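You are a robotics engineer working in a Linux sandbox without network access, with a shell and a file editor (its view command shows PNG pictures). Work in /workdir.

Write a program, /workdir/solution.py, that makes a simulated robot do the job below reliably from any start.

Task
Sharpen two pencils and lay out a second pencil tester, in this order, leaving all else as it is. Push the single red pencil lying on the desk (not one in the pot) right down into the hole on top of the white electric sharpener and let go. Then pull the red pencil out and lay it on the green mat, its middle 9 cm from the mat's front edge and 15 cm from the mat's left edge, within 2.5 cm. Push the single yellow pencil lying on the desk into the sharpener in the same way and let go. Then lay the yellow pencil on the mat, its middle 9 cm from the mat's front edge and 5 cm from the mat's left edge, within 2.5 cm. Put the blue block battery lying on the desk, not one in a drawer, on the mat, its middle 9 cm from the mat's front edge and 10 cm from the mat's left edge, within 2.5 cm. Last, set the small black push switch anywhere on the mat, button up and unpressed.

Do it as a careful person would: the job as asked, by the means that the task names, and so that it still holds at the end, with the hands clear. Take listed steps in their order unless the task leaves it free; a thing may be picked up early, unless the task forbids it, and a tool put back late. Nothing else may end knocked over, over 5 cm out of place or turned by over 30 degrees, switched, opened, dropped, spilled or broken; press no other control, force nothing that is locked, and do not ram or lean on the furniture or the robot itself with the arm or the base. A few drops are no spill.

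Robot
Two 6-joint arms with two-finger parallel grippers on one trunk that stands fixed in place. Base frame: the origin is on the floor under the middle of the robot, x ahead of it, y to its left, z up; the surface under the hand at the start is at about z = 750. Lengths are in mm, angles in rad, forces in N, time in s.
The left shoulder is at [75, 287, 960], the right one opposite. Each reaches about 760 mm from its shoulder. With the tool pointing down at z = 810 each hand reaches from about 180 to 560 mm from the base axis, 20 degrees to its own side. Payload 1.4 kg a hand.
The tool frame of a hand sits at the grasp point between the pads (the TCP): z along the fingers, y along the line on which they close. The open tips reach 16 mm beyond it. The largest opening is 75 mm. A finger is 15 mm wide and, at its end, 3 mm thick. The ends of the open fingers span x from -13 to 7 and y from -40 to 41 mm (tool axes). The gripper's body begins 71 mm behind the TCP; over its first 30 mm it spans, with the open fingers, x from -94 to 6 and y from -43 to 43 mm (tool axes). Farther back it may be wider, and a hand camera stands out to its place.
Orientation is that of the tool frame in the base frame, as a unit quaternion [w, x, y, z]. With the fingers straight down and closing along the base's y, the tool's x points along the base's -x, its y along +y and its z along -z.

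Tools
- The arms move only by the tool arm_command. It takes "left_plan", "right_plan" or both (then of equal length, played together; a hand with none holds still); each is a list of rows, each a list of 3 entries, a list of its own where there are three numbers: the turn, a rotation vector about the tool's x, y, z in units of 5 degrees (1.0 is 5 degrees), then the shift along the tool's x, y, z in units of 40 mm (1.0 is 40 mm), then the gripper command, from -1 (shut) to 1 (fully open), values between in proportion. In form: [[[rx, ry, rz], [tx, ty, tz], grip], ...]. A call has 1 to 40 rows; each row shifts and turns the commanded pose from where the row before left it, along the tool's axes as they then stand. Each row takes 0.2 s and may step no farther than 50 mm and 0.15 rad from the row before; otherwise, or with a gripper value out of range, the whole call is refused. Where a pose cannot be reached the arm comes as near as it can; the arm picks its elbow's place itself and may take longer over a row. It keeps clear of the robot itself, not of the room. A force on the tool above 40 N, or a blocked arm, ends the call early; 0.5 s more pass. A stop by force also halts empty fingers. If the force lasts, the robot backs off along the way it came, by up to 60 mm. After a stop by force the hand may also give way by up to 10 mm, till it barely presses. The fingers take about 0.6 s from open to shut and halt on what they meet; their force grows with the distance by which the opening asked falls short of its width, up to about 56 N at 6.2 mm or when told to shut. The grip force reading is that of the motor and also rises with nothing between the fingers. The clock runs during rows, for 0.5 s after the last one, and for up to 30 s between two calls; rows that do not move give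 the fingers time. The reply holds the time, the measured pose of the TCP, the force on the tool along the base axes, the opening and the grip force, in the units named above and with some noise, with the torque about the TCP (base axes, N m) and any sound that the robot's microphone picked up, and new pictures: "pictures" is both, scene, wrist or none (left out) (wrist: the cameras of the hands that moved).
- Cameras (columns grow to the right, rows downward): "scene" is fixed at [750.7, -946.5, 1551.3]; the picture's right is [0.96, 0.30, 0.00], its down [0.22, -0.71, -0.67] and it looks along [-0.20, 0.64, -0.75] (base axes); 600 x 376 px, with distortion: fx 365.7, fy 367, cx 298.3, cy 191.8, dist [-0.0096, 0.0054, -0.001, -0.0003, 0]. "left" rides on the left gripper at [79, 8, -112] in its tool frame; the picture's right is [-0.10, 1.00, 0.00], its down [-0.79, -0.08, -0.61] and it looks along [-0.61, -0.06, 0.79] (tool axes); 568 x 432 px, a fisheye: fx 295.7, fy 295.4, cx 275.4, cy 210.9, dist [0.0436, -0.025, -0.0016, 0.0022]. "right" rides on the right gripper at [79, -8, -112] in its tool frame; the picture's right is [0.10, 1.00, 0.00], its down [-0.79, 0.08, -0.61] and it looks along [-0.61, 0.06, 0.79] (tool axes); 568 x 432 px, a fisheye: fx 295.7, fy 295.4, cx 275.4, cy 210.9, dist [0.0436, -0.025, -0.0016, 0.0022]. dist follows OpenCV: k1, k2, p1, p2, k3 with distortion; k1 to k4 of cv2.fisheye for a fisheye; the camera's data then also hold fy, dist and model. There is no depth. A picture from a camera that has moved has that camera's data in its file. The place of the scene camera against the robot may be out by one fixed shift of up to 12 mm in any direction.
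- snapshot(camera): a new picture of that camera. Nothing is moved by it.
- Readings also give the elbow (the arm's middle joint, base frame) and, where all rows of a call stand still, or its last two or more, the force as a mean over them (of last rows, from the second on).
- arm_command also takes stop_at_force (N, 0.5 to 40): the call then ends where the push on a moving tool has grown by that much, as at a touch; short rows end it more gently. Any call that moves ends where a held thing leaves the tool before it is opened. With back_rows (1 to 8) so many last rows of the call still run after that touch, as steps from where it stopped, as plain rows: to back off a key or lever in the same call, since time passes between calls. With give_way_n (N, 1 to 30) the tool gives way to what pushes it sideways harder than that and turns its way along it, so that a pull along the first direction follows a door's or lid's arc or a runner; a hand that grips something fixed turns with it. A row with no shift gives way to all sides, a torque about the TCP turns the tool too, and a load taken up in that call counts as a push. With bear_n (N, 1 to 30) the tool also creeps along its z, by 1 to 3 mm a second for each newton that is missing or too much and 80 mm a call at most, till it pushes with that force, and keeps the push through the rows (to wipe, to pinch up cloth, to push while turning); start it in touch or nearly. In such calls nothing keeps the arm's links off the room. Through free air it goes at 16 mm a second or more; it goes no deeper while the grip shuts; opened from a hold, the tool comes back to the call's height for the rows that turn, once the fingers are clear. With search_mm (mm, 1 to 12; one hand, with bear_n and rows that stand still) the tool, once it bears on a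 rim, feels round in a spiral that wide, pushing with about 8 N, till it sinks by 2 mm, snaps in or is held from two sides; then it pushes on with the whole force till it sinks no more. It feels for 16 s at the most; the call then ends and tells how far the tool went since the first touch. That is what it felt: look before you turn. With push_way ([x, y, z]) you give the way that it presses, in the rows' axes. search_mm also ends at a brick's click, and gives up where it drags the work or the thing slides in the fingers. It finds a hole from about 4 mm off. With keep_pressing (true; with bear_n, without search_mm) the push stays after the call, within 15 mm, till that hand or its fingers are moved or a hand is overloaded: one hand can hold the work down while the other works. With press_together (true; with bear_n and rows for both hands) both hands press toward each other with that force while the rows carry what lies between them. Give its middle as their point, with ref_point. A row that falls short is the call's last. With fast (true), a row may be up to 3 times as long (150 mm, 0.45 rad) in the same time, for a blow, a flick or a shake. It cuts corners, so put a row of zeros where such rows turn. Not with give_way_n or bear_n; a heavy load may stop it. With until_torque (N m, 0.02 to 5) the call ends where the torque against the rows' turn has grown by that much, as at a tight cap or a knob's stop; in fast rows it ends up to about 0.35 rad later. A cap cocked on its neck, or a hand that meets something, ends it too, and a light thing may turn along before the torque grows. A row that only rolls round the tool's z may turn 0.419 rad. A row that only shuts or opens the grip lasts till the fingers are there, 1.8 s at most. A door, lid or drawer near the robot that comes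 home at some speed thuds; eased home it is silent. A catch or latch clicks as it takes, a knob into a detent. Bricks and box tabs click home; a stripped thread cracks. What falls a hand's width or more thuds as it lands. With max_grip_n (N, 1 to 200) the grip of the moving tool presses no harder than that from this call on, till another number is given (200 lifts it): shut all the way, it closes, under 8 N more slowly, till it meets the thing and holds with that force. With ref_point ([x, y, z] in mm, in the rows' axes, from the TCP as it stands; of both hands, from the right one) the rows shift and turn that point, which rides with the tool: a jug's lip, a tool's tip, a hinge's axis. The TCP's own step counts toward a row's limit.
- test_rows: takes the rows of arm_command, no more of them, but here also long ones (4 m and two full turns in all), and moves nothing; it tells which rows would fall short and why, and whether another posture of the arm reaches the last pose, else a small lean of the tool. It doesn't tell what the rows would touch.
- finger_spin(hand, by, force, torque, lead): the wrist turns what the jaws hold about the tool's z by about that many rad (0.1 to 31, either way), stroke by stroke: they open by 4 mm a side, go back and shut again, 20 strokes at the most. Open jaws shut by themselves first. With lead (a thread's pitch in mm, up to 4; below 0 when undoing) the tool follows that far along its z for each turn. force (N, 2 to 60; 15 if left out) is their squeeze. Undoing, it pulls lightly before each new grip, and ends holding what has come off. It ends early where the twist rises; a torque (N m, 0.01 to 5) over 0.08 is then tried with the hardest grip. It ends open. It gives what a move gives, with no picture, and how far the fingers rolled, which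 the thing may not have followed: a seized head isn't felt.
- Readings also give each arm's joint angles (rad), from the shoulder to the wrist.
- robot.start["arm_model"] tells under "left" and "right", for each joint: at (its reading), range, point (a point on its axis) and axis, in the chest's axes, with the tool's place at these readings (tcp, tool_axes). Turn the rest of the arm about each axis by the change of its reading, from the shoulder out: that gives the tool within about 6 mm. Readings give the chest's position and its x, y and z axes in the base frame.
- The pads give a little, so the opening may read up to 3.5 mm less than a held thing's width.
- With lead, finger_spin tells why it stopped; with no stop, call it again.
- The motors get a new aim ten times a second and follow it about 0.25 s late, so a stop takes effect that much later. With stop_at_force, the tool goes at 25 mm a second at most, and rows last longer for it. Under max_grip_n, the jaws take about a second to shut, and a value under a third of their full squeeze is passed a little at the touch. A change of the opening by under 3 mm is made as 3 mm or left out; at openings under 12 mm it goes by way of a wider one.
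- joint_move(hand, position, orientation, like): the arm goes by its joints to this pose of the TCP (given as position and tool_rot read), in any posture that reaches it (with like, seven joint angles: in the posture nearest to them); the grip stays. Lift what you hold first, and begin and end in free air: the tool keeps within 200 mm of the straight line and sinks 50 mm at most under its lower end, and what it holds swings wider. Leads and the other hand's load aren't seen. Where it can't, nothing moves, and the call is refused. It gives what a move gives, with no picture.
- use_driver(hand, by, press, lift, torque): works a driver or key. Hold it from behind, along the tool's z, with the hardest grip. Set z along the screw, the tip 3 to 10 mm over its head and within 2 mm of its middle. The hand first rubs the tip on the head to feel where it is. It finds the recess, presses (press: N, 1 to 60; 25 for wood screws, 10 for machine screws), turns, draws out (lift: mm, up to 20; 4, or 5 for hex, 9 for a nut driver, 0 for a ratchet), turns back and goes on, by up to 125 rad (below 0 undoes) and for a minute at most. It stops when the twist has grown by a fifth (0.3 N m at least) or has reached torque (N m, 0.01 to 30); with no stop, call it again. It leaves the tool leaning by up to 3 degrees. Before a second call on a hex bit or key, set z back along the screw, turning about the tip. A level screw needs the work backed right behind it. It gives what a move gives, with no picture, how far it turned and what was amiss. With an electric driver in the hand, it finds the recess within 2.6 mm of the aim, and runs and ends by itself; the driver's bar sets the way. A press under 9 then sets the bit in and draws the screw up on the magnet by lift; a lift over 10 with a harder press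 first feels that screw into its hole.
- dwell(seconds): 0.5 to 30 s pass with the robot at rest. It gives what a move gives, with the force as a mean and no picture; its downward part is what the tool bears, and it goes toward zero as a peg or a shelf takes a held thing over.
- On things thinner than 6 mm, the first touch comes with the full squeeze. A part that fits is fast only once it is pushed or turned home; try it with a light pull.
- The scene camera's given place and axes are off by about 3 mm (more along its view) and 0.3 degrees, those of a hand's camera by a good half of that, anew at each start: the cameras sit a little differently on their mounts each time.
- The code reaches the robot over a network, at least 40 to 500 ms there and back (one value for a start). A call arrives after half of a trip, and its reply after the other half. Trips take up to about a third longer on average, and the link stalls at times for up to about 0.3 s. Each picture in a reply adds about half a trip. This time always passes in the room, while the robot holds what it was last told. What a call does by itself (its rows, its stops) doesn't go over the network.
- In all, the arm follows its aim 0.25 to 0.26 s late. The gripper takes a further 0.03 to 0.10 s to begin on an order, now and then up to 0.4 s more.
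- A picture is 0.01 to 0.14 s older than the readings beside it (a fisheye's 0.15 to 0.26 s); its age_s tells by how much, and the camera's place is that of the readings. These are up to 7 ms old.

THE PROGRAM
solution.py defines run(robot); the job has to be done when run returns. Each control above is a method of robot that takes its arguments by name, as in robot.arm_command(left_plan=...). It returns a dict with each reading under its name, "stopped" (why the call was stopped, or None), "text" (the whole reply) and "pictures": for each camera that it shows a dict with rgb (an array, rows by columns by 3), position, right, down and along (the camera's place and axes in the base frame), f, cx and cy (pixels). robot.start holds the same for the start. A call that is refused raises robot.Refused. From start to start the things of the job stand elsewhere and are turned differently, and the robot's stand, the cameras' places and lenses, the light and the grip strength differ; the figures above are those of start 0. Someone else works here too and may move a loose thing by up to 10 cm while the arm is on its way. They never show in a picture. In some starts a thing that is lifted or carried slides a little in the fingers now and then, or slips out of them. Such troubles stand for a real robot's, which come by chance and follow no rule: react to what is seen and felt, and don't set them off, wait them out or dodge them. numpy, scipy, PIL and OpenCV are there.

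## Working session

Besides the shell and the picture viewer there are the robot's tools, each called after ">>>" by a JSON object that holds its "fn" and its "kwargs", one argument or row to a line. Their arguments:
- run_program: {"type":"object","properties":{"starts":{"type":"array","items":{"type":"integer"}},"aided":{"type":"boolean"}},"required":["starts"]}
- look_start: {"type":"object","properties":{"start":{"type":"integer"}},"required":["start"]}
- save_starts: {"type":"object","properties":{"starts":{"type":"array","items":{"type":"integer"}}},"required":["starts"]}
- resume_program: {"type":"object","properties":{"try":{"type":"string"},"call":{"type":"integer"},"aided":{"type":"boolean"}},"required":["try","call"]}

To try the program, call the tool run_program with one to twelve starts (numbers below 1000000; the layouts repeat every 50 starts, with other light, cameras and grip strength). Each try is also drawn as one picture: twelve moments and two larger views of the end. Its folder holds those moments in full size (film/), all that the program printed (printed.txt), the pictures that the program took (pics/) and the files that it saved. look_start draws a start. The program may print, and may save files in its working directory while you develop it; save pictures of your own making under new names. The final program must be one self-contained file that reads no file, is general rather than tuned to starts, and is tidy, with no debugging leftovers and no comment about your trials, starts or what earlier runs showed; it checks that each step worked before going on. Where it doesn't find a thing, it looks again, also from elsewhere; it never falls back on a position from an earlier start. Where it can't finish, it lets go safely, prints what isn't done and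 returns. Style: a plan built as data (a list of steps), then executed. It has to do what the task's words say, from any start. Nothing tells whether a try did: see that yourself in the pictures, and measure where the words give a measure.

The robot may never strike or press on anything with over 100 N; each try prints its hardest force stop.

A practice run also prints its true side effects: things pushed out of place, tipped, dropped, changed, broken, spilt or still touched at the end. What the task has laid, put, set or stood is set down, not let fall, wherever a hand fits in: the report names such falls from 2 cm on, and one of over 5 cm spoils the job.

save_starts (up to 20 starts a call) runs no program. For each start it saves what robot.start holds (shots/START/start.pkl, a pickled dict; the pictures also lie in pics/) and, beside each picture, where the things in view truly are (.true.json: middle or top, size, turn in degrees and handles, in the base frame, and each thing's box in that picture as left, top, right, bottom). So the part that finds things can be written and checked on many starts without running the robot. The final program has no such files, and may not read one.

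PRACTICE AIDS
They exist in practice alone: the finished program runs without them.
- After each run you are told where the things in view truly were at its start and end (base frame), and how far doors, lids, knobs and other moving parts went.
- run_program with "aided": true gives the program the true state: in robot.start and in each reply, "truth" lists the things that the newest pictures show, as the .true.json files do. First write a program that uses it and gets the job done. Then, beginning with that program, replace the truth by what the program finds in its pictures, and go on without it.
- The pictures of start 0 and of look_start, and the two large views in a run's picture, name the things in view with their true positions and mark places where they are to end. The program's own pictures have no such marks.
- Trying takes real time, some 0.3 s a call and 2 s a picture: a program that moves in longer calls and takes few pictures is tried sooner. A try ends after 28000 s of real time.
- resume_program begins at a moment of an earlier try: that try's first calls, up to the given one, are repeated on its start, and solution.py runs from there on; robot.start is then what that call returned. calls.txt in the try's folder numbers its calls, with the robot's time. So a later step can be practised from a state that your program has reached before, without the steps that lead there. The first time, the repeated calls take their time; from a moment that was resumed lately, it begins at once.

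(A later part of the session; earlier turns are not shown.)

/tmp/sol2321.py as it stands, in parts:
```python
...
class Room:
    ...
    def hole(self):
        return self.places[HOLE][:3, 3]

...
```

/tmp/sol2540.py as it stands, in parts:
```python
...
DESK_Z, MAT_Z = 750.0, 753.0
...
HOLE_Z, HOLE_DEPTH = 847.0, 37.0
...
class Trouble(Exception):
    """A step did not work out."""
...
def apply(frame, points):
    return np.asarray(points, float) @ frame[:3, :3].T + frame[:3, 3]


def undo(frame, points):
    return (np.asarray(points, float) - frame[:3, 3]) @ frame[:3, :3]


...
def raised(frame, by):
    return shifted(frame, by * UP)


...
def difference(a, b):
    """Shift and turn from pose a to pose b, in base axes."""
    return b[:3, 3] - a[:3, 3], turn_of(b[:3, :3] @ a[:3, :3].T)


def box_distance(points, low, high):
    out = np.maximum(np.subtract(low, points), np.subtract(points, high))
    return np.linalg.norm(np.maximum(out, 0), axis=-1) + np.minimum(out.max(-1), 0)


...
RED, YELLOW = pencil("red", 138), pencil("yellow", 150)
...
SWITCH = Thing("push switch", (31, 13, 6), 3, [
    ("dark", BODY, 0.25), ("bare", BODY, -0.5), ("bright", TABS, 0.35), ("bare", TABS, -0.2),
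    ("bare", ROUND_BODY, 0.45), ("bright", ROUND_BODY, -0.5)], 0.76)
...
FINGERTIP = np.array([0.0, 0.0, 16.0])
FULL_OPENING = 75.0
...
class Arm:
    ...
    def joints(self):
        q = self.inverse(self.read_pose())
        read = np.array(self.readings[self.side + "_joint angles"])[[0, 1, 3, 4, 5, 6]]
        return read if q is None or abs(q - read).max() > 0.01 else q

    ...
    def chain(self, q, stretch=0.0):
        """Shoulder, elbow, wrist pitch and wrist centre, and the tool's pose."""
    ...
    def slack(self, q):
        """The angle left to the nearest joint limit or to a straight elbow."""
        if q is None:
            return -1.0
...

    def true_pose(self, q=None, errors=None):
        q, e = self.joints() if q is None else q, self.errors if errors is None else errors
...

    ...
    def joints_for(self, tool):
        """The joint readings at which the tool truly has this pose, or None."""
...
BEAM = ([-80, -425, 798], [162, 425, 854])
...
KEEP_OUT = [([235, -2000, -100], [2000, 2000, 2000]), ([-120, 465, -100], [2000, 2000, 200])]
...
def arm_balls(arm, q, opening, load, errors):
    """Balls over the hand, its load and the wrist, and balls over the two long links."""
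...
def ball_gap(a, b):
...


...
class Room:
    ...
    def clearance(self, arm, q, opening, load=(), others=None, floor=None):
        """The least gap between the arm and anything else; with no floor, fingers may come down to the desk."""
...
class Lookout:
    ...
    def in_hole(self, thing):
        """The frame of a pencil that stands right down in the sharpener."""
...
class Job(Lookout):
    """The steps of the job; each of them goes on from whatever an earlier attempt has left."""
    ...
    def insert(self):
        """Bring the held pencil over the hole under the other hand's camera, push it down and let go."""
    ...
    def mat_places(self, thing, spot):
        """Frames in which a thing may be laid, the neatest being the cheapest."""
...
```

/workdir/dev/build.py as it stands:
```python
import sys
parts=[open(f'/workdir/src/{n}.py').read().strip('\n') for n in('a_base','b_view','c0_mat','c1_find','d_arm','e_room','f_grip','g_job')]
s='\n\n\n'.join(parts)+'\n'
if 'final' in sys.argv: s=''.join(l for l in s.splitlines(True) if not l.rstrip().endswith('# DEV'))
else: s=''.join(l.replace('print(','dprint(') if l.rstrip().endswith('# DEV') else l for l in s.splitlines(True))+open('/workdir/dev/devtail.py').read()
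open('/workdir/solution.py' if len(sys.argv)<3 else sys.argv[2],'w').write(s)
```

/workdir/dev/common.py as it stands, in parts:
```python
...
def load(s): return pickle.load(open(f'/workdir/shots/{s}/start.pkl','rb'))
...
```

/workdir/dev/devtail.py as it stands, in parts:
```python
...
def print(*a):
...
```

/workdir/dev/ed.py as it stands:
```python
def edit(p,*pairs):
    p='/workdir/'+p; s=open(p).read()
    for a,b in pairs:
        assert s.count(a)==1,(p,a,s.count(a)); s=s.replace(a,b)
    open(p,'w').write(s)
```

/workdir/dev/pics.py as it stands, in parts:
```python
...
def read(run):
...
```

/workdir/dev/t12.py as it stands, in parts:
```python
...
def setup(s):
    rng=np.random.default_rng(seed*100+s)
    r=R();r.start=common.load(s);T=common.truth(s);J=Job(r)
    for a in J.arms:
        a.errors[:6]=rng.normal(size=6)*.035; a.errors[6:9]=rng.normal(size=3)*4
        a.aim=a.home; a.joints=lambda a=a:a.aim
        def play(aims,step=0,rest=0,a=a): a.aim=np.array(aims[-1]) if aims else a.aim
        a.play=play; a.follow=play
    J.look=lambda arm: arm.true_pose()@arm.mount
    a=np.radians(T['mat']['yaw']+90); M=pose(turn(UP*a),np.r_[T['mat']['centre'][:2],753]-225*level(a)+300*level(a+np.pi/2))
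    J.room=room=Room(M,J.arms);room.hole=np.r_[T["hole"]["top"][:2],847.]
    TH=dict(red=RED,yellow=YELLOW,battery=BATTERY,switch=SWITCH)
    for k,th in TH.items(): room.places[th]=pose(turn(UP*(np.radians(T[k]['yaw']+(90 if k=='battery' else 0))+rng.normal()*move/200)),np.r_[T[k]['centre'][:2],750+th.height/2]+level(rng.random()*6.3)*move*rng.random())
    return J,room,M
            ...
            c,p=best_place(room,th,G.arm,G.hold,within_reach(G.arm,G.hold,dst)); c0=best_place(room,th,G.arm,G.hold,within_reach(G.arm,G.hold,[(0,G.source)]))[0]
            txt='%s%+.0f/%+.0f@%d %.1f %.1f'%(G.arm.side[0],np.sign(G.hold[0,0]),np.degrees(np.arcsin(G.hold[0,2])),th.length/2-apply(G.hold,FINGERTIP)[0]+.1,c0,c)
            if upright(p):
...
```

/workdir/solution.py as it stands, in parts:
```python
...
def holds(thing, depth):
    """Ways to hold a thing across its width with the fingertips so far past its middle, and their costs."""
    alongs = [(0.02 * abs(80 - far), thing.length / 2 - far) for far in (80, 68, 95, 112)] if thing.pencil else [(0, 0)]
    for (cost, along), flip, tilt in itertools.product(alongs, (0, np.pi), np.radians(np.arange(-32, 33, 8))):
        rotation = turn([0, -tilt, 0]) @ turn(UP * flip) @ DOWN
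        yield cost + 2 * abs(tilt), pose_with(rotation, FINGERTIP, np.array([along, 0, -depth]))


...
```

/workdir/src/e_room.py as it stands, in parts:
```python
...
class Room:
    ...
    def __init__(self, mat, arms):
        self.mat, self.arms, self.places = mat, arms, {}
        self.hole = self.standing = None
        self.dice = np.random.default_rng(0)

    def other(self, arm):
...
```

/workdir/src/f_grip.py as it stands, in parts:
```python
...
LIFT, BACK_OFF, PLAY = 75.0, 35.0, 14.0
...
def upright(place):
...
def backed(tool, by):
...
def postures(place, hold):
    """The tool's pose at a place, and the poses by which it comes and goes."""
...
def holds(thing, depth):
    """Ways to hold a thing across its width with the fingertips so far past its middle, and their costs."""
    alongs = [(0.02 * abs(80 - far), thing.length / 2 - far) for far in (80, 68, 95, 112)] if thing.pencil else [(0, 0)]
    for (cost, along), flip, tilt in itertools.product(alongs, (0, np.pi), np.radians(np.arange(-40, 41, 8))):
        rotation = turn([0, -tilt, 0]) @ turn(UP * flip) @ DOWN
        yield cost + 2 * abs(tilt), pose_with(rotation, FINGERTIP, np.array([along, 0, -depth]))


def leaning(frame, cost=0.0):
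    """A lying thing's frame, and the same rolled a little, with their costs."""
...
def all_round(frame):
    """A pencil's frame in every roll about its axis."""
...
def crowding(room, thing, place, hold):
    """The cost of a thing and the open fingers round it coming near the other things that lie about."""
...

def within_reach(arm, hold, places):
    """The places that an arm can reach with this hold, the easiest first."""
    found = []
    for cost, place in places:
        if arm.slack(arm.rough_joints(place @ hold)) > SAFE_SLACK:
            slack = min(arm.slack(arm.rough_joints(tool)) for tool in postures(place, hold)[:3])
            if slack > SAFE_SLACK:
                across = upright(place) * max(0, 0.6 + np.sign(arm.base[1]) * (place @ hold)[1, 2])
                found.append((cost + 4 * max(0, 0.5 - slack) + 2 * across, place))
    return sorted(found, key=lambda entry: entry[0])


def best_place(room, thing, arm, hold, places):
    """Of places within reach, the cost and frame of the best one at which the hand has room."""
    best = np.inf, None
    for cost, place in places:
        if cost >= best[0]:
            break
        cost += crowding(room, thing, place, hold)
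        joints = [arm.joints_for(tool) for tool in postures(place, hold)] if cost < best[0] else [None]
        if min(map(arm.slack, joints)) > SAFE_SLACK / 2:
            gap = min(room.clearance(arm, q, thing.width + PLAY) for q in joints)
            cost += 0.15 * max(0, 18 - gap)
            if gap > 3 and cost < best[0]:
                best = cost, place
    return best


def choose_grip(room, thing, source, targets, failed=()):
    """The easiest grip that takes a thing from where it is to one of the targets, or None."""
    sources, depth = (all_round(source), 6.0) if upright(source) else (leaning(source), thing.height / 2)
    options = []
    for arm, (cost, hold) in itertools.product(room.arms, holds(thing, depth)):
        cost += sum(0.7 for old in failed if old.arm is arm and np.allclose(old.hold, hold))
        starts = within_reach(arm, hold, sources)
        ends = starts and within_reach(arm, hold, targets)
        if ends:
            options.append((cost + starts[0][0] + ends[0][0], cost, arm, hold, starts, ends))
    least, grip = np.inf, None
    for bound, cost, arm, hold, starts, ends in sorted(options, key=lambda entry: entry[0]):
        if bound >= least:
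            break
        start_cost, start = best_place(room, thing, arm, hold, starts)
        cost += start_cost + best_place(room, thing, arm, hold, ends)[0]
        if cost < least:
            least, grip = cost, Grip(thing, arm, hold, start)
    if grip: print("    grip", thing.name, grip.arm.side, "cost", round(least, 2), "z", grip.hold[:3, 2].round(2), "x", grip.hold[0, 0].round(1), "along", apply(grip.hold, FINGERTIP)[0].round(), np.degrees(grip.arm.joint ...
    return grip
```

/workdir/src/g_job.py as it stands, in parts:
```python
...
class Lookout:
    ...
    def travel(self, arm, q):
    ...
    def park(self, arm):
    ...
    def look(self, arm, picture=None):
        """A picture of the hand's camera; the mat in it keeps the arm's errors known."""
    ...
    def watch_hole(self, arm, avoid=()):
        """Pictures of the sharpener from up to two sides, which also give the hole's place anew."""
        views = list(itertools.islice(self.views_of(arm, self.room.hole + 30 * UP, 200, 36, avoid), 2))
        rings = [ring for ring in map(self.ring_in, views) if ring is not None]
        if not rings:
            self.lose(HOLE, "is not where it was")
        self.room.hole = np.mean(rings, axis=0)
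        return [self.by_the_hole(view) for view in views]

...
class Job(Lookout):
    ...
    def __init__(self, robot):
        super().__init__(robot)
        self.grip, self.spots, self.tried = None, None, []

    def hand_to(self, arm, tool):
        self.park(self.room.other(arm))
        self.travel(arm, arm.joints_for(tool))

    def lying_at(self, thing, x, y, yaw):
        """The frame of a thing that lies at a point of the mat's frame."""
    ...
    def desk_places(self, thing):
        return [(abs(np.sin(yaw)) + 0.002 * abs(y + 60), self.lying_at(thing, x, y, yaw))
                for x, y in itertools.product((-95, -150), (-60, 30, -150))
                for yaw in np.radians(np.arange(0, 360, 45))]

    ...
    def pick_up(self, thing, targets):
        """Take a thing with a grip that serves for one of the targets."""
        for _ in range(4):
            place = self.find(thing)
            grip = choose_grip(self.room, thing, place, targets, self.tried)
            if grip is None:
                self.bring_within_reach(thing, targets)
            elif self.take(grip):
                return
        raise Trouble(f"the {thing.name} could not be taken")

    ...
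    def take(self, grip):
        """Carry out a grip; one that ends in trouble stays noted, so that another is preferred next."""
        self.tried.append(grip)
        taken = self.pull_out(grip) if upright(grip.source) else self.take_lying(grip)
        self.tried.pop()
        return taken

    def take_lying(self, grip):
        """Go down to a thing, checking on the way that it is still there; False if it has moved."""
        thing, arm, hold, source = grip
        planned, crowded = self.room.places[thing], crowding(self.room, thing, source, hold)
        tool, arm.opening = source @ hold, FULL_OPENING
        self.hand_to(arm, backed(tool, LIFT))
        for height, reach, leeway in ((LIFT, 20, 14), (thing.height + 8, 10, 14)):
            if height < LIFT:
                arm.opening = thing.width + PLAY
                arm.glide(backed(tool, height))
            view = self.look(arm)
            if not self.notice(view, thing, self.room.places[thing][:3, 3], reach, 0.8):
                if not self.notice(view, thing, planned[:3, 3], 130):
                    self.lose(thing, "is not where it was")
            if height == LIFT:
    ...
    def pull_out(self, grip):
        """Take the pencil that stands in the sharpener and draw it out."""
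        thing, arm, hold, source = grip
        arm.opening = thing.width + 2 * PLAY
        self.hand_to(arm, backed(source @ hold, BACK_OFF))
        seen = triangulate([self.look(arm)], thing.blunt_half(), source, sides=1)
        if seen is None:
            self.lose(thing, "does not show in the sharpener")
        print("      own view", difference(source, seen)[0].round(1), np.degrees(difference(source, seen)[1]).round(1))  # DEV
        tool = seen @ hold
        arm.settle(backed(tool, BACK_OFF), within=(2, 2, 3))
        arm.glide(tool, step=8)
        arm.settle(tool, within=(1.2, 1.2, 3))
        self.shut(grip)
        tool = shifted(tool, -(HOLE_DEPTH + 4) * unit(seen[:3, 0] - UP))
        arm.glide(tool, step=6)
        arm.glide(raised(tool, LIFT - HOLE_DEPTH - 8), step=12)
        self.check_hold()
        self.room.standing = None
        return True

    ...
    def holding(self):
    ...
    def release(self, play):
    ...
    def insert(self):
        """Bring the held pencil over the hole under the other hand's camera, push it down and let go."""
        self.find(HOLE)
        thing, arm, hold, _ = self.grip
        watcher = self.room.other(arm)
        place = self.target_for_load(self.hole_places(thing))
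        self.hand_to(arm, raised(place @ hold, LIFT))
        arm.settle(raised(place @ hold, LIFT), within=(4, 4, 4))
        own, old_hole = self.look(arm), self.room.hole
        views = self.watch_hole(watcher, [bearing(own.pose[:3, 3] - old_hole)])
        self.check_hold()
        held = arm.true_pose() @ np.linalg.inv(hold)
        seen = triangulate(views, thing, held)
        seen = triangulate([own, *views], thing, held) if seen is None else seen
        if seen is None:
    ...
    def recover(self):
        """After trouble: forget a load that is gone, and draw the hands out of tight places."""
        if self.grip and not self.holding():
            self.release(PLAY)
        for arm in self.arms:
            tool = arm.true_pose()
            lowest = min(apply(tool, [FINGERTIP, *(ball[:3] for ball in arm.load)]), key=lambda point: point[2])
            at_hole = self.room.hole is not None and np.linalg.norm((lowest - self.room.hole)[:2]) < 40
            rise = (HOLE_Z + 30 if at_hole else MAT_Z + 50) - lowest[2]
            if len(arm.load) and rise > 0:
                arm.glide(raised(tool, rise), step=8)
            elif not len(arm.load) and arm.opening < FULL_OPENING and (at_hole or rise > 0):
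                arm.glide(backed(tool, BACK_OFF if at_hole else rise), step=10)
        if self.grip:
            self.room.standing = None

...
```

```bash
cd /workdir && cat > dev/t13.py <<'EOF'
import sys; sys.argv=[0,1,0]+sys.argv[1:]
__name__='x'; exec(open('/workdir/dev/t12.py').read())
def terms(room,arm,q,opening):
    hand, links = arm_balls(arm, q, opening, (), arm.errors); at, radius = hand[:, :3], hand[:, 3]
    nom=arm_balls(arm, q, opening, (), 0 * arm.errors)[0][:, :3]
    out = np.linalg.norm(at[:, :2] - room.hole[:2], axis=1)
    d=dict(beamT=box_distance(at-arm.errors[6:9],*BEAM)-radius,beamN=box_distance(nom,*BEAM)-radius,sh=box_distance(np.c_[out, at[:, 2]], [-99, 0], [58, HOLE_Z - 40])-radius,
      sh2=box_distance(np.c_[out, at[:, 2]], [-99, 0], [20, HOLE_Z - 16]) - 16-radius, low=np.r_[[99]*6,(at[:, 2] - radius - MAT_Z - 20)[6:]], self=np.array([ball_gap(hand[:13], links[:4])]),keep=np.min([box_distance(undo(room.mat, at), *box) for box in KEEP_OUT],axis=0)-radius)
    k=min(d,key=lambda k:d[k].min()); return '%s[%d]=%.0f'%(k,d[k].argmin(),d[k].min())
def report(room,th,arm,hold,places):
    best=None
    for c,p in places:
        qs=[arm.joints_for(t) for t in postures(p,hold)]
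        sl=min(arm.slack(q) for q in qs)
        g=min(room.clearance(arm,q,th.width+PLAY) for q in qs) if sl>-.5 else -99
        key=min(sl*100,g)
        if best is None or key>best[0]:
            best=key,'slack %.2f gap %.0f %s %s'%(sl,g,[terms(room,arm,q,th.width+PLAY) for q in qs[:2]] if sl>-.5 else '',np.degrees(qs[0]).round() if qs[0] is not None else '')
    return best[1]
if len(sys.argv)>3:
  J,room,M=setup(int(sys.argv[3])); J.grip=True
  if sys.argv[4]=='lay':
    th=RED
    for arm in J.arms:
      for c,h in holds(th,6):
        if abs(th.length/2-apply(h,FINGERTIP)[0]-95)>1: continue
        print(arm.side,'%+.0f/%+.0f'%(np.sign(h[0,0]),np.degrees(np.arcsin(h[0,2]))),report(room,th,arm,h,all_round(J.in_hole(th))),'|',report(room,th,arm,h,J.mat_places(th,(90,150))[:70]))
  else:
    th=SWITCH
    for arm in J.arms:
      for c,h in holds(th,3):
        print(arm.side,'%+.0f/%+.0f'%(np.sign(h[0,0]),np.degrees(np.arcsin(h[0,2]))),report(room,th,arm,h,leaning(room.places[th])))
EOF
python3 dev/t13.py 4 lay | grep -v "slack -1.00.*slack -1.00" | cut -c1-250; python3 dev/t13.py 25 sw | cut -c1-200
```

```text
left -1/-40 slack -0.85 gap -99  [  31.  108.   45. -132.  137.  116.] | slack -1.00 gap -99  
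left -1/-32 slack -0.88 gap -99  [  34.  100.   58. -135.  145.  117.] | slack -1.00 gap -99  
left -1/-24 slack -0.91 gap -99  [  36.   93.   68. -134.  153.  120.] | slack -1.00 gap -99  
left -1/-16 slack -0.89 gap -99  [  37.   86.   79. -130.  160.  126.] | slack -1.00 gap -99  
left -1/-8 slack -0.75 gap -99  [  39.   76.   91. -116.  167.  142.] | slack -1.00 gap -99  
left -1/+8 slack 0.05 gap 29 ['sh[7]=33', 'keep[13]=70'] [-1. 61. 72. 49.  8. 88.] | slack -1.00 gap -99  
left -1/+16 slack 0.24 gap 35 ['sh2[5]=42', 'keep[13]=74'] [-1. 58. 72. 52. 16. 89.] | slack -1.00 gap -99  
left -1/+24 slack 0.36 gap 40 ['sh2[1]=47', 'keep[13]=87'] [-1. 54. 72. 54. 24. 90.] | slack -1.00 gap -99  
left -1/+32 slack 0.31 gap 52 ['sh2[1]=52', 'keep[14]=91'] [-0. 52. 71. 56. 32. 91.] | slack -1.00 gap -99  
left -1/+40 slack 0.24 gap 55 ['sh2[0]=55', 'keep[14]=91'] [ 1. 50. 69. 59. 40. 93.] | slack -1.00 gap -99  
left +1/-40 slack -0.98 gap -99  [   1.   98.   47. -143.   40.   87.] | slack -1.00 gap -99  
left +1/-32 slack -0.99 gap -99  [  40.   95.   49. -144.  148.  -91.] | slack -1.00 gap -99  
left +1/-24 slack -0.93 gap -99  [  39.   70.  100. -133.  149.  -49.] | slack -1.00 gap -99  
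left +1/-16 slack -0.98 gap -99  [  41.   71.   89. -133.  162.  -62.] | slack -1.00 gap -99  
left +1/-8 slack -0.24 gap 1 ['low[12]=6', 'sh2[12]=67'] [  2.  46. 125. -96.  34.  12.] | slack -1.00 gap -99  
left +1/-0 slack 0.26 gap 24 ['low[12]=24', 'sh2[12]=87'] [  1.  40. 119. -69.  22.  -0.] | slack -1.00 gap -99  
left +1/+8 slack 0.45 gap 44 ['low[12]=44', 'low[0]=99'] [ 29.  25. 135. -61. 120.   5.] | slack -1.00 gap -99  
left +1/+16 slack 0.58 gap 53 ['sh2[0]=53', 'low[0]=99'] [ 20.  19. 134. -46.  91.   0.] | slack -1.00 gap -99  
left +1/+24 slack 0.72 gap 54 ['sh2[0]=54', 'low[0]=99'] [ 20.  16. 127. -29.  91.   0.] | slack -0.38 gap -2 ['low[7]=-2', 'low[7]=62'] [  46.   82.   29.   37.   89. -140.]
left +1/+32 slack 0.89 gap 55 ['sh2[0]=55', 'low[0]=99'] [ 20.  17. 119. -13.  91.   0.] | slack -0.14 gap -16 ['low[7]=-16', 'low[7]=44'] [  51.   86.   28.   32.  104. -126.]
left +1/+40 slack 1.08 gap 55 ['sh2[0]=55', 'low[0]=99'] [ 20.  19. 109.   2.  91.   1.] | slack -0.14 gap -31 ['low[7]=-31', 'low[7]=23'] [  53.   83.   38.   19.  111. -126.]
right -1/-40 slack -1.00 gap -99   | slack -0.40 gap -31 ['low[6]=-31', 'low[6]=23'] [  16.   50.  112.  -26.   98. -141.]
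right -1/-32 slack -0.74 gap -99  [  35.  107.   33.  -88.   58. -160.] | slack -0.42 gap -16 ['low[6]=-16', 'low[6]=44'] [  14.   47.  108.  -14.   91. -142.]
right -1/-24 slack -0.67 gap -99  [  32.   99.   43.  -88.   44. -156.] | slack -0.46 gap -2 ['low[6]=-2', 'low[6]=62'] [  11.   47.  102.   -1.   85. -144.]
right -1/-16 slack -0.63 gap -99  [  29.   96.   43.  -82.   30. -154.] | slack -0.44 gap 11 ['low[7]=11', 'keep[12]=47'] [  20.   70.   48.   62.  114. -143.]
right -1/-8 slack -0.65 gap -99  [  27.   97.   33.  -69.   16. -155.] | slack -0.48 gap 31 ['keep[12]=31', 'keep[12]=37'] [  15.   65.   53.   59.   98. -146.]
right -1/+0 slack -1.00 gap -99   | slack 0.42 gap 32 ['low[7]=32', 'keep[14]=67'] [ 4. 66. 52. 52. 70. 25.]
right -1/+8 slack -0.56 gap -99  [ 25.  72.  56. -10.  15. 150.] | slack 0.47 gap 51 ['low[7]=51', 'keep[14]=80'] [ 9. 62. 55. 51. 86. 30.]
right -1/+16 slack -0.24 gap 42 ['sh2[5]=42', 'keep[14]=77'] [ 25.  72.  45.  21.  20. 131.] | slack 0.69 gap 55 ['low[8]=55', 'low[0]=99'] [12. 56. 68. 39. 91.  9.]
right -1/+24 slack -0.36 gap 47 ['sh2[4]=47', 'low[0]=99'] [ 27.  60.  65.  10.  33. 138.] | slack 0.97 gap 43 ['low[12]=43', 'low[0]=99'] [11. 49. 84. 23. 87. -4.]
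right -1/+32 slack -0.24 gap 52 ['sh2[4]=52', 'low[0]=99'] [ 27.  60.  57.  27.  39. 132.] | slack 1.18 gap 23 ['low[12]=23', 'low[12]=87'] [13. 44. 96.  8. 95.  9.]
right -1/+40 slack -0.39 gap 55 ['sh2[3]=55', 'low[0]=99'] [ 30.  52.  66.  24.  52. 140.] | slack 1.08 gap 3 ['low[12]=3', 'low[12]=60'] [ 16.  42. 103.  -3. 105.  20.]
right +1/-40 slack -0.48 gap -77 ['low[15]=-54', 'sh2[12]=-17'] [  32.   89.   62. -109.   60.   26.] | slack 1.07 gap 3 ['low[12]=3', 'low[12]=60'] [12. 49. 90.  1. 95.  7.]
right +1/-32 slack -0.39 gap -53 ['low[12]=-35', 'sh2[12]=4'] [  29.   86.   61. -104.   46.   32.] | slack 0.81 gap 23 ['low[12]=23', 'low[12]=87'] [ 12.  55.  75.  20. 100.  19.]
right +1/-24 slack -0.26 gap -38 ['low[12]=-24', 'sh[12]=24'] [ 27.  86.  53. -96.  33.  39.] | slack 0.55 gap 43 ['low[12]=43', 'keep[14]=94'] [11. 61. 59. 35. 92.  8.]
right +1/-16 slack -0.13 gap -20 ['low[12]=-10', 'sh[12]=46'] [ 25.  94.  30. -84.  20.  45.] | slack 0.48 gap 47 ['low[9]=47', 'keep[14]=79'] [ 6. 63. 56. 40. 84. 28.]
right +1/-8 slack 0.14 gap 1 ['low[12]=6', 'sh2[12]=67'] [ 25.  78.  53. -71.  15.  27.] | slack 0.22 gap 35 ['keep[14]=35', 'keep[14]=54'] [ 3. 71. 41. 51. 73. 26.]
right +1/-0 slack 0.41 gap 24 ['low[12]=24', 'sh2[12]=87'] [ 34.  48. 100. -59.  62.  -2.] | slack -0.43 gap 42 ['low[7]=42', 'keep[12]=58'] [  17.   60.   60.   63.   94. -143.]
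right +1/+8 slack 0.66 gap 44 ['low[12]=44', 'low[0]=99'] [ 45.  43. 100. -46. 102.   0.] | slack -0.34 gap 22 ['low[7]=22', 'keep[12]=67'] [  23.   66.   54.   68.  109. -138.]
right +1/+16 slack 0.96 gap 53 ['sh2[3]=53', 'low[0]=99'] [ 45.  41.  95. -30. 102.   2.] | slack -0.36 gap 11 ['low[7]=11', 'low[7]=78'] [  24.   59.   69.   54.  114. -138.]
right +1/+24 slack 0.86 gap 54 ['sh2[3]=54', 'low[0]=99'] [ 44.  41.  86. -13. 101.   4.] | slack -0.38 gap -2 ['low[7]=-2', 'low[7]=62'] [  26.   55.   81.   40.  119. -140.]
right +1/+32 slack 0.60 gap 55 ['sh2[3]=55', 'low[0]=99'] [44. 43. 75.  4. 99.  5.] | slack -0.35 gap -16 ['low[6]=-16', 'low[6]=44'] [  18.   42.  120.  -20.   94. -138.]
right +1/+40 slack 0.21 gap 55 ['sh2[3]=55', 'low[0]=99'] [41. 48. 60. 20. 89. -1.] | slack -0.34 gap -31 ['low[6]=-31', 'low[6]=23'] [  21.   45.  123.  -32.  101. -137.]
left -1/-40 slack -1.00 gap -99  
left -1/-32 slack -1.00 gap -99  
left -1/-24 slack -1.00 gap -99  
left -1/-16 slack -0.11 gap -28 ['beamN[9]=-27', 'beamN[5]=-21'] [ 73.  70.  60.  74.  89. -14.]
left -1/-8 slack 0.04 gap -10 ['beamN[5]=-9', 'beamN[4]=9'] [ 68.  66.  67.  69.  75. -22.]
left -1/+0 slack 0.30 gap -12 ['beamN[5]=-12', 'beamN[4]=8'] [ 66.  58.  81.  56.  72. -21.]
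left -1/+8 slack 0.54 gap -14 ['beamN[5]=-14', 'beamN[4]=7'] [ 65.  51.  93.  43.  70. -20.]
left -1/+16 slack 0.76 gap -16 ['beamN[5]=-16', 'beamN[4]=4'] [ 63.  45. 104.  30.  67. -18.]
left -1/+24 slack 0.98 gap -16 ['beamN[5]=-16', 'beamN[4]=1'] [ 62.  40. 114.  17.  64. -16.]
left -1/+32 slack 0.86 gap -16 ['beamN[5]=-16', 'beamN[4]=-2'] [ 60.  37. 124.   3.  61. -13.]
left -1/+40 slack 0.67 gap -19 ['beamN[9]=-15', 'beamN[4]=-7'] [ 59.  35. 133. -13.  59. -10.]
left +1/-40 slack -1.00 gap -99  [ 68.  84.  36. 111.  89. 154.]
left +1/-32 slack -0.82 gap -99  [ 72.  66.  67.  87.  94. 165.]
left +1/-24 slack -0.61 gap -99  [ 66.  63.  73.  81.  83. 153.]
left +1/-16 slack -0.61 gap -99  [ 64.  55.  86.  69.  80. 153.]
left +1/-8 slack -0.61 gap -99  [ 63.  49.  97.  57.  77. 153.]
left +1/-0 slack -0.62 gap -99  [ 61.  44. 108.  44.  73. 154.]
left +1/+8 slack -0.64 gap -99  [ 60.  40. 118.  32.  70. 155.]
left +1/+16 slack -0.67 gap -99  [ 58.  37. 127.  18.  66. 156.]
left +1/+24 slack -0.71 gap -99  [ 57.  36. 135.   3.  63. 159.]
left +1/+32 slack -0.77 gap -99  [ 56.  37. 142. -14.  60. 162.]
left +1/+40 slack -0.85 gap -99  [ 56.  42. 149. -34.  57. 167.]
right -1/-40 slack 0.02 gap -28 ['low[6]=-28', 'beamN[5]=-11'] [ 30.  37. 154.  -5.  48. 117.]
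right -1/-32 slack 0.02 gap -17 ['low[6]=-17', 'beamN[4]=1'] [ 32.  36. 146.  14.  52. 117.]
right -1/-24 slack -0.01 gap -20 ['beamN[5]=-20', 'beamN[4]=3'] [ 36.  33. 142.  22.  59. 119.]
right -1/-16 slack -0.05 gap -22 ['beamN[5]=-22', 'beamN[4]=4'] [ 40.  33. 137.  30.  65. 121.]
right -1/-8 slack -0.09 gap -21 ['beamN[5]=-21', 'beamN[4]=5'] [ 44.  33. 132.  38.  71. 123.]
right -1/+0 slack -0.14 gap -19 ['beamN[5]=-19', 'beamN[4]=6'] [ 47.  35. 126.  45.  77. 126.]
right -1/+8 slack -0.18 gap -18 ['beamN[5]=-18', 'beamN[4]=5'] [ 51.  38. 120.  53.  82. 129.]
right -1/+16 slack -0.23 gap -17 ['beamN[5]=-17', 'beamN[4]=5'] [ 54.  42. 113.  61.  87. 131.]
right -1/+24 slack -0.29 gap -17 ['beamN[5]=-17', 'beamN[4]=3'] [ 57.  47. 106.  68.  92. 134.]
right -1/+32 slack -0.35 gap -17 ['beamN[5]=-17', 'beamN[4]=1'] [ 60.  52.  98.  76.  96. 137.]
right -1/+40 slack -0.40 gap -18 ['beamN[5]=-18', 'beamN[12]=-6'] [ 63.  58.  90.  85.  99. 140.]
right +1/-40 slack 0.59 gap -23 ['beamN[2]=-23', 'beamN[0]=0'] [ 41.  29. 141.  11.  46. -48.]
right +1/-32 slack 0.68 gap -22 ['beamN[2]=-22', 'beamN[1]=3'] [ 45.  30. 136.  20.  52. -47.]
right +1/-24 slack 0.71 gap -21 ['beamN[2]=-21', 'beamN[1]=6'] [ 49.  32. 130.  28.  58. -46.]
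right +1/-16 slack 0.61 gap -20 ['beamN[2]=-20', 'beamN[1]=7'] [ 52.  35. 123.  35.  64. -45.]
right +1/-8 slack 0.50 gap -20 ['beamN[2]=-20', 'beamN[1]=8'] [ 56.  39. 117.  43.  69. -44.]
right +1/-0 slack 0.38 gap -21 ['beamN[2]=-21', 'beamN[1]=8'] [ 59.  44. 110.  50.  74. -43.]
right +1/+8 slack 0.25 gap -21 ['beamN[2]=-21', 'beamN[2]=7'] [ 61.  49. 102.  58.  79. -41.]
right +1/+16 slack 0.11 gap -25 ['beamN[6]=-25', 'beamN[6]=1'] [ 64.  55.  95.  65.  83. -40.]
right +1/+24 slack -0.05 gap -23 ['beamN[2]=-18', 'beamN[6]=-9'] [ 67.  61.  87.  73.  87. -38.]
right +1/+32 slack -0.23 gap -23 ['low[7]=-17', 'beamN[6]=-17'] [ 69.  68.  78.  81.  91. -36.]
right +1/+40 slack -0.34 gap -36 ['low[7]=-28', 'beamN[6]=-36'] [ 72.  72.  74.  85.  97. -29.]
```

```bash
cd /workdir && cat dev/pics.py; cat > dev/t14.py <<'EOF'
import sys; sys.path.insert(0,'/workdir/dev')
import common,pickle,os,pics
os.system('python3 /workdir/dev/build.py final /tmp/sol%d.py'%os.getpid()); exec(open('/tmp/sol%d.py'%os.getpid()).read())
np.set_printoptions(suppress=True,linewidth=250,precision=1)
class R: pass
r=R(); r.start=common.load(0); J=Job(r); A={a.side:a for a in J.arms}
for e in pics.read(sys.argv[1])[:30]:
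    n=A[e['side']].chain(e['q'])[1]; d=difference(n,e['tool'])
    print(e['side'],n[:3,3],d[0],np.degrees(d[1]))
EOF
python3 dev/t14.py 10 2>&1 | head -40
```

```text
import sys,pickle,cv2,numpy as np,glob
def read(run):
    run=glob.glob('/workdir/runs/%03d_*'%int(run))[0]; L=[]
    with open(run+'/log.pkl','rb') as f:
        while True:
            try: L.append(pickle.load(f))
            except EOFError: return L
if __name__=='__main__':
    L=read(sys.argv[1]); ims=[]
    for i in [int(a) for a in sys.argv[2:]] or range(len(L)):
        im=L[i]['view']['rgb'].copy(); im=cv2.resize(im,(568,432)) if im.shape[0]!=432 else im
        cv2.putText(im,f"{i} {L[i]['side']}",(5,20),0,.7,(255,255,0),2); ims.append(im)
    n=2 if len(ims) in(2,4) else 1 if len(ims)==1 else 3
    while len(ims)%n: ims.append(ims[0]*0)
    cv2.imwrite('/workdir/dev/m.png',np.vstack([np.hstack(ims[i:i+n]) for i in range(0,len(ims),n)])[:,:,::-1])
left [ 258.6   84.6 1001.4] [ 1.4  5.6 -3. ] [ 0.1 -1.5 -2.2]
right [ 316.2 -236.7 1001.4] [1.5 4.8 2. ] [1.  2.5 4.7]
left [425.1  -1.1 894.7] [ 0.1  5.3 -3. ] [ 0.7 -2.  -2. ]
left [405.3 -26.5 891.2] [-0.2  5.4 -2.5] [ 1.1 -1.3 -1.9]
left [397.1  -5.1 884.7] [ 3.4  5.2 -1.1] [ 0.5 -1.5 -2. ]
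right [427.3 -59.2 898.9] [ 7.6 -3.4 -0.5] [-1.2  2.2  4.5]
right [421.8 -40.  899.1] [ 4.3 -5.  -0.7] [-1.7  2.8  4.5]
right [354.3   5.5 861.1] [14.   1.  -5.3] [-5.2  4.   2.6]
left [314.1 -32.7 835.1] [ 1.6  7.4 -2.6] [ 1.1 -1.  -1.9]
left [341.9 -35.4 780.6] [ 1.9  7.5 -2.2] [ 1.1 -1.1 -1.9]
left [483.  166.  957.2] [1.9 4.9 1.7] [ 1.2  0.4 -1.1]
right [404.  129.  911.7] [12.   0.6 -8.4] [-4.8  1.4  4.4]
left [483.8 162.8 958.7] [1.6 6.1 1.9] [ 1.3  0.6 -0.9]
right [403.6 126.5 911.3] [11.9  0.7 -8.3] [-4.7  1.4  4.4]
left [482.9 160.5 958.7] [1.9 6.1 2. ] [ 1.3  0.5 -1. ]
right [403.1 127.3 912.9] [12.   0.6 -8.3] [-4.8  1.4  4.3]
left [482.1 160.7 957.1] [1.7 6.1 2. ] [ 1.3  0.5 -0.9]
right [404.  129.2 910.9] [12.   0.5 -8.3] [-4.7  1.4  4.4]
left [482.2 161.7 957.5] [1.8 6.2 2.1] [ 1.3  0.5 -0.9]
right [402.6 127.9 907.1] [12.   0.5 -8.3] [-4.7  1.4  4.4]
left [483.8 162.2 957.3] [1.7 6.3 2. ] [ 1.3  0.6 -0.9]
right [403.9 128.5 912.5] [12.   0.6 -8.3] [-4.8  1.4  4.4]
left [483.6 160.7 958.8] [1.8 6.  2. ] [ 1.3  0.5 -1. ]
right [404.4 129.  911.2] [12.   0.6 -8.3] [-4.7  1.4  4.4]
left [482.2 159.9 957.7] [1.9 6.6 2.2] [ 1.2  0.5 -1. ]
```

```bash
cd /workdir && python3 - <<'EOF'
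import sys; sys.path.insert(0,'/workdir/dev')
from ed import edit
edit('src/e_room.py',
("        self.hole = self.standing = None\n","        self.hole = self.standing = None\n        self.troubled = []\n"))
edit('src/f_grip.py',
("np.radians(np.arange(-40, 41, 8))","np.radians(np.arange(-32, 33, 8))"),
("""        cost += crowding(room, thing, place, hold)
        joints""","""        cost += crowding(room, thing, place, hold) + ill_luck(room, arm, place @ hold)
        joints"""),
("""def within_reach(""",'''def ill_luck(room, arm, tool):
    """The cost of a pose near those that have led to trouble before."""
    gaps = [difference(tool, old) for other, old in room.troubled if other is arm]
    return sum(0.8 for shift, twist in gaps if np.linalg.norm(shift) < 20 and np.linalg.norm(twist) < 0.13)


def within_reach('''),
("def choose_grip(room, thing, source, targets, failed=()):","def choose_grip(room, thing, source, targets):"),
("        cost += sum(0.7 for old in failed if old.arm is arm and np.allclose(old.hold, hold))\n",""))
edit('src/g_job.py',
("self.grip, self.spots, self.tried = None, None, []","self.grip = self.spots = self.working_at = None"),
("""    def hand_to(self, arm, tool):
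        self.park(self.room.other(arm))
        self.travel(arm, arm.joints_for(tool))
""","""    def hand_to(self, arm, tool, waiting):
        \"\"\"Bring a hand to the pose in which it waits before it goes on to work in the given one.\"\"\"
        self.working_at = arm, tool
        self.park(self.room.other(arm))
        self.travel(arm, arm.joints_for(waiting))
"""),
("choose_grip(self.room, thing, place, targets, self.tried)","choose_grip(self.room, thing, place, targets)"),
("""        \"\"\"Carry out a grip; one that ends in trouble stays noted, so that another is preferred next.\"\"\"
        self.tried.append(grip)
        taken = self.pull_out(grip) if upright(grip.source) else self.take_lying(grip)
        self.tried.pop()
        return taken
""","""        return self.pull_out(grip) if upright(grip.source) else self.take_lying(grip)
"""),
("""        tool, arm.opening = source @ hold, FULL_OPENING
        self.hand_to(arm, backed(tool, LIFT))""","""        tool, arm.opening = source @ hold, FULL_OPENING
        self.hand_to(arm, tool, backed(tool, LIFT))"""),
("self.hand_to(arm, backed(source @ hold, BACK_OFF))","self.hand_to(arm, source @ hold, backed(source @ hold, BACK_OFF))"),
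("""        self.hand_to(arm, backed(tool, LIFT))
        self.look(arm)""","""        self.hand_to(arm, tool, backed(tool, LIFT))
        self.look(arm)"""),
("self.hand_to(arm, raised(place @ hold, LIFT))","self.hand_to(arm, place @ hold, raised(place @ hold, LIFT))"),
("""        if self.grip and not self.holding():
            self.release(PLAY)
""","""        if self.working_at:
            self.room.troubled.append(self.working_at)
            self.working_at = None
        if self.grip and not self.holding():
            self.release(PLAY)
"""),
("""        rings = [ring for""","""        if not views:
            raise Trouble(f"the {arm.side} hand gets no view of the sharpener")
        rings = [ring for"""),
("""        return [(abs(np.sin(yaw)) + 0.002 * abs(y + 60), self.lying_at(thing, x, y, yaw))
                for x, y in itertools.product((-95, -150), (-60, 30, -150))
                for yaw in np.radians(np.arange(0, 360, 45))]""",
"""        return [(abs(np.sin(yaw)) + 0.002 * abs(y + 60) + (x < 0), self.lying_at(thing, x, y, yaw))
                for x, y in ((85, -50), (85, -100), *itertools.product((-95, -150), (-60, 30, -150)))
                for yaw in np.radians(np.arange(0, 360, 30))]"""),
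)
edit('dev/t12.py',
("a.errors[:6]=rng.normal(size=6)*.035; a.errors[6:9]=rng.normal(size=3)*4",
"""a.errors[3:6]=rng.normal(size=3)*.04; q0=a.joints()
        a.errors[:3]=least_squares(lambda x:(a.true_pose(q0,np.r_[x,a.errors[3:]])-a.chain(q0)[1])[:3,3],np.zeros(3)).x; a.errors[6:9]=rng.normal(size=3)*4"""))
EOF
python3 dev/build.py
```

```text
(no output)
```

>>> {"fn": "run_program", "kwargs": {
  "starts": [0],
  "aided": true
}}

```text
start 0: the program ran to its end; ended at 311 s after 170 calls; force stops 0; side effects: none; picture: runs/011_start0/film.png
truly, at the start (base frame, mm): blunt pencil middle [349.0, -32.0, 753.0], turned 0.0 degrees; sharpener hole top [490.0, 170.0, 810.0], turned -90.0 degrees; craft mat middle [666.0, -300.0, 751.0], turned -90.0 degrees; blunt pencil middle [310.0, 4.0, 753.0], turned 180.0 degrees; block battery middle [374.0, -100.0, 759.0], turned -90.0 degrees; push switch middle [307.0, -82.0, 753.0], turned -83.0 degrees; electric pencil sharpener middle [490.0, 170.0, 798.0], turned -90.0 degrees; shavings drawer middle [475.0, 170.0, 764.0], slid to 0.0 (shut 0.0, open 48.0); beech block middle [403.0, 311.0, 754.0], turned -103.0 degrees; acrylic bar middle [437.0, 294.0, 752.0], turned -88.0 degrees; glued pencil middle [627.0, -218.0, 762.0], turned 9.0 degrees; glued pencil middle [631.0, -252.0, 762.0], turned 9.0 degrees; release card middle [501.0, -480.0, 753.0], turned -87.0 degrees; steel bar middle [471.0, 318.0, 752.0], turned -96.0 degrees; taped battery middle [644.0, -232.0, 762.0], turned -81.0 degrees; copper strip middle [505.0, 300.0, 751.0], turned -81.0 degrees
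truly, at the end (base frame, mm): blunt pencil middle [535.0, -157.0, 756.0], turned -1.0 degrees; sharpener hole top [490.0, 170.0, 810.0], turned -90.0 degrees; craft mat middle [666.0, -300.0, 751.0], turned -90.0 degrees; blunt pencil middle [533.0, -52.0, 756.0], turned 0.0 degrees; block battery middle [536.0, -94.0, 762.0], turned -89.0 degrees; push switch middle [479.0, -197.0, 756.0], turned -180.0 degrees; beech block middle [403.0, 311.0, 754.0], turned -103.0 degrees; acrylic bar middle [437.0, 294.0, 752.0], turned -88.0 degrees; finished pencil tester middle [272.0, 550.0, 762.0], turned -90.0 degrees; glass test dish middle [445.0, 420.0, 765.0], turned -90.0 degrees; steel bar middle [471.0, 318.0, 752.0], turned -96.0 degrees; water beaker middle [440.0, 525.0, 796.0], turned -90.0 degrees; electric pencil sharpener middle [490.0, 170.0, 798.0], turned -90.0 degrees; copper strip middle [505.0, 300.0, 751.0], turned -81.0 degrees; tape strip middle [499.0, -447.0, 754.0], its own corners [[480.0, -437.0, 754.0], [479.0, -456.0, 754.0], [518.0, -457.0, 758.0], [518.0, -438.0, 758.0]], 100% lying open; shavings drawer middle [475.0, 170.0, 764.0], slid to 0.0 (shut 0.0, open 48.0)
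truly, parts that move: shavings drawer slides from 0 (shut) to 48 (open) mm: 0 at the start, 0 to 0 on the way, 0 at the end; push switch button slides from 0 (shut) to 2 (open) mm: -0 at the start, -0 to -0 on the way, -0 at the end; top right parts cabinet drawer slides from 0 (shut) to 125 (open) mm: 0 at the start, 0 to 0 on the way, 0 at the end; tester button slides from 0 (shut) to 2 (open) mm: -0 at the start, -0 to -0 on the way, -0 at the end; middle right parts cabinet drawer slides from 0 (shut) to 125 (open) mm: 0 at the start, 0 to 0 on the way, 0 at the end; sharpener power switch turns from -10 (shut) to 10 (open) degrees: 10 at the start, 10 to 10 on the way, 10 at the end; lamp button slides from 0 (shut) to 3 (open) mm: -0 at the start, -0 to -0 on the way, -0 at the end
```

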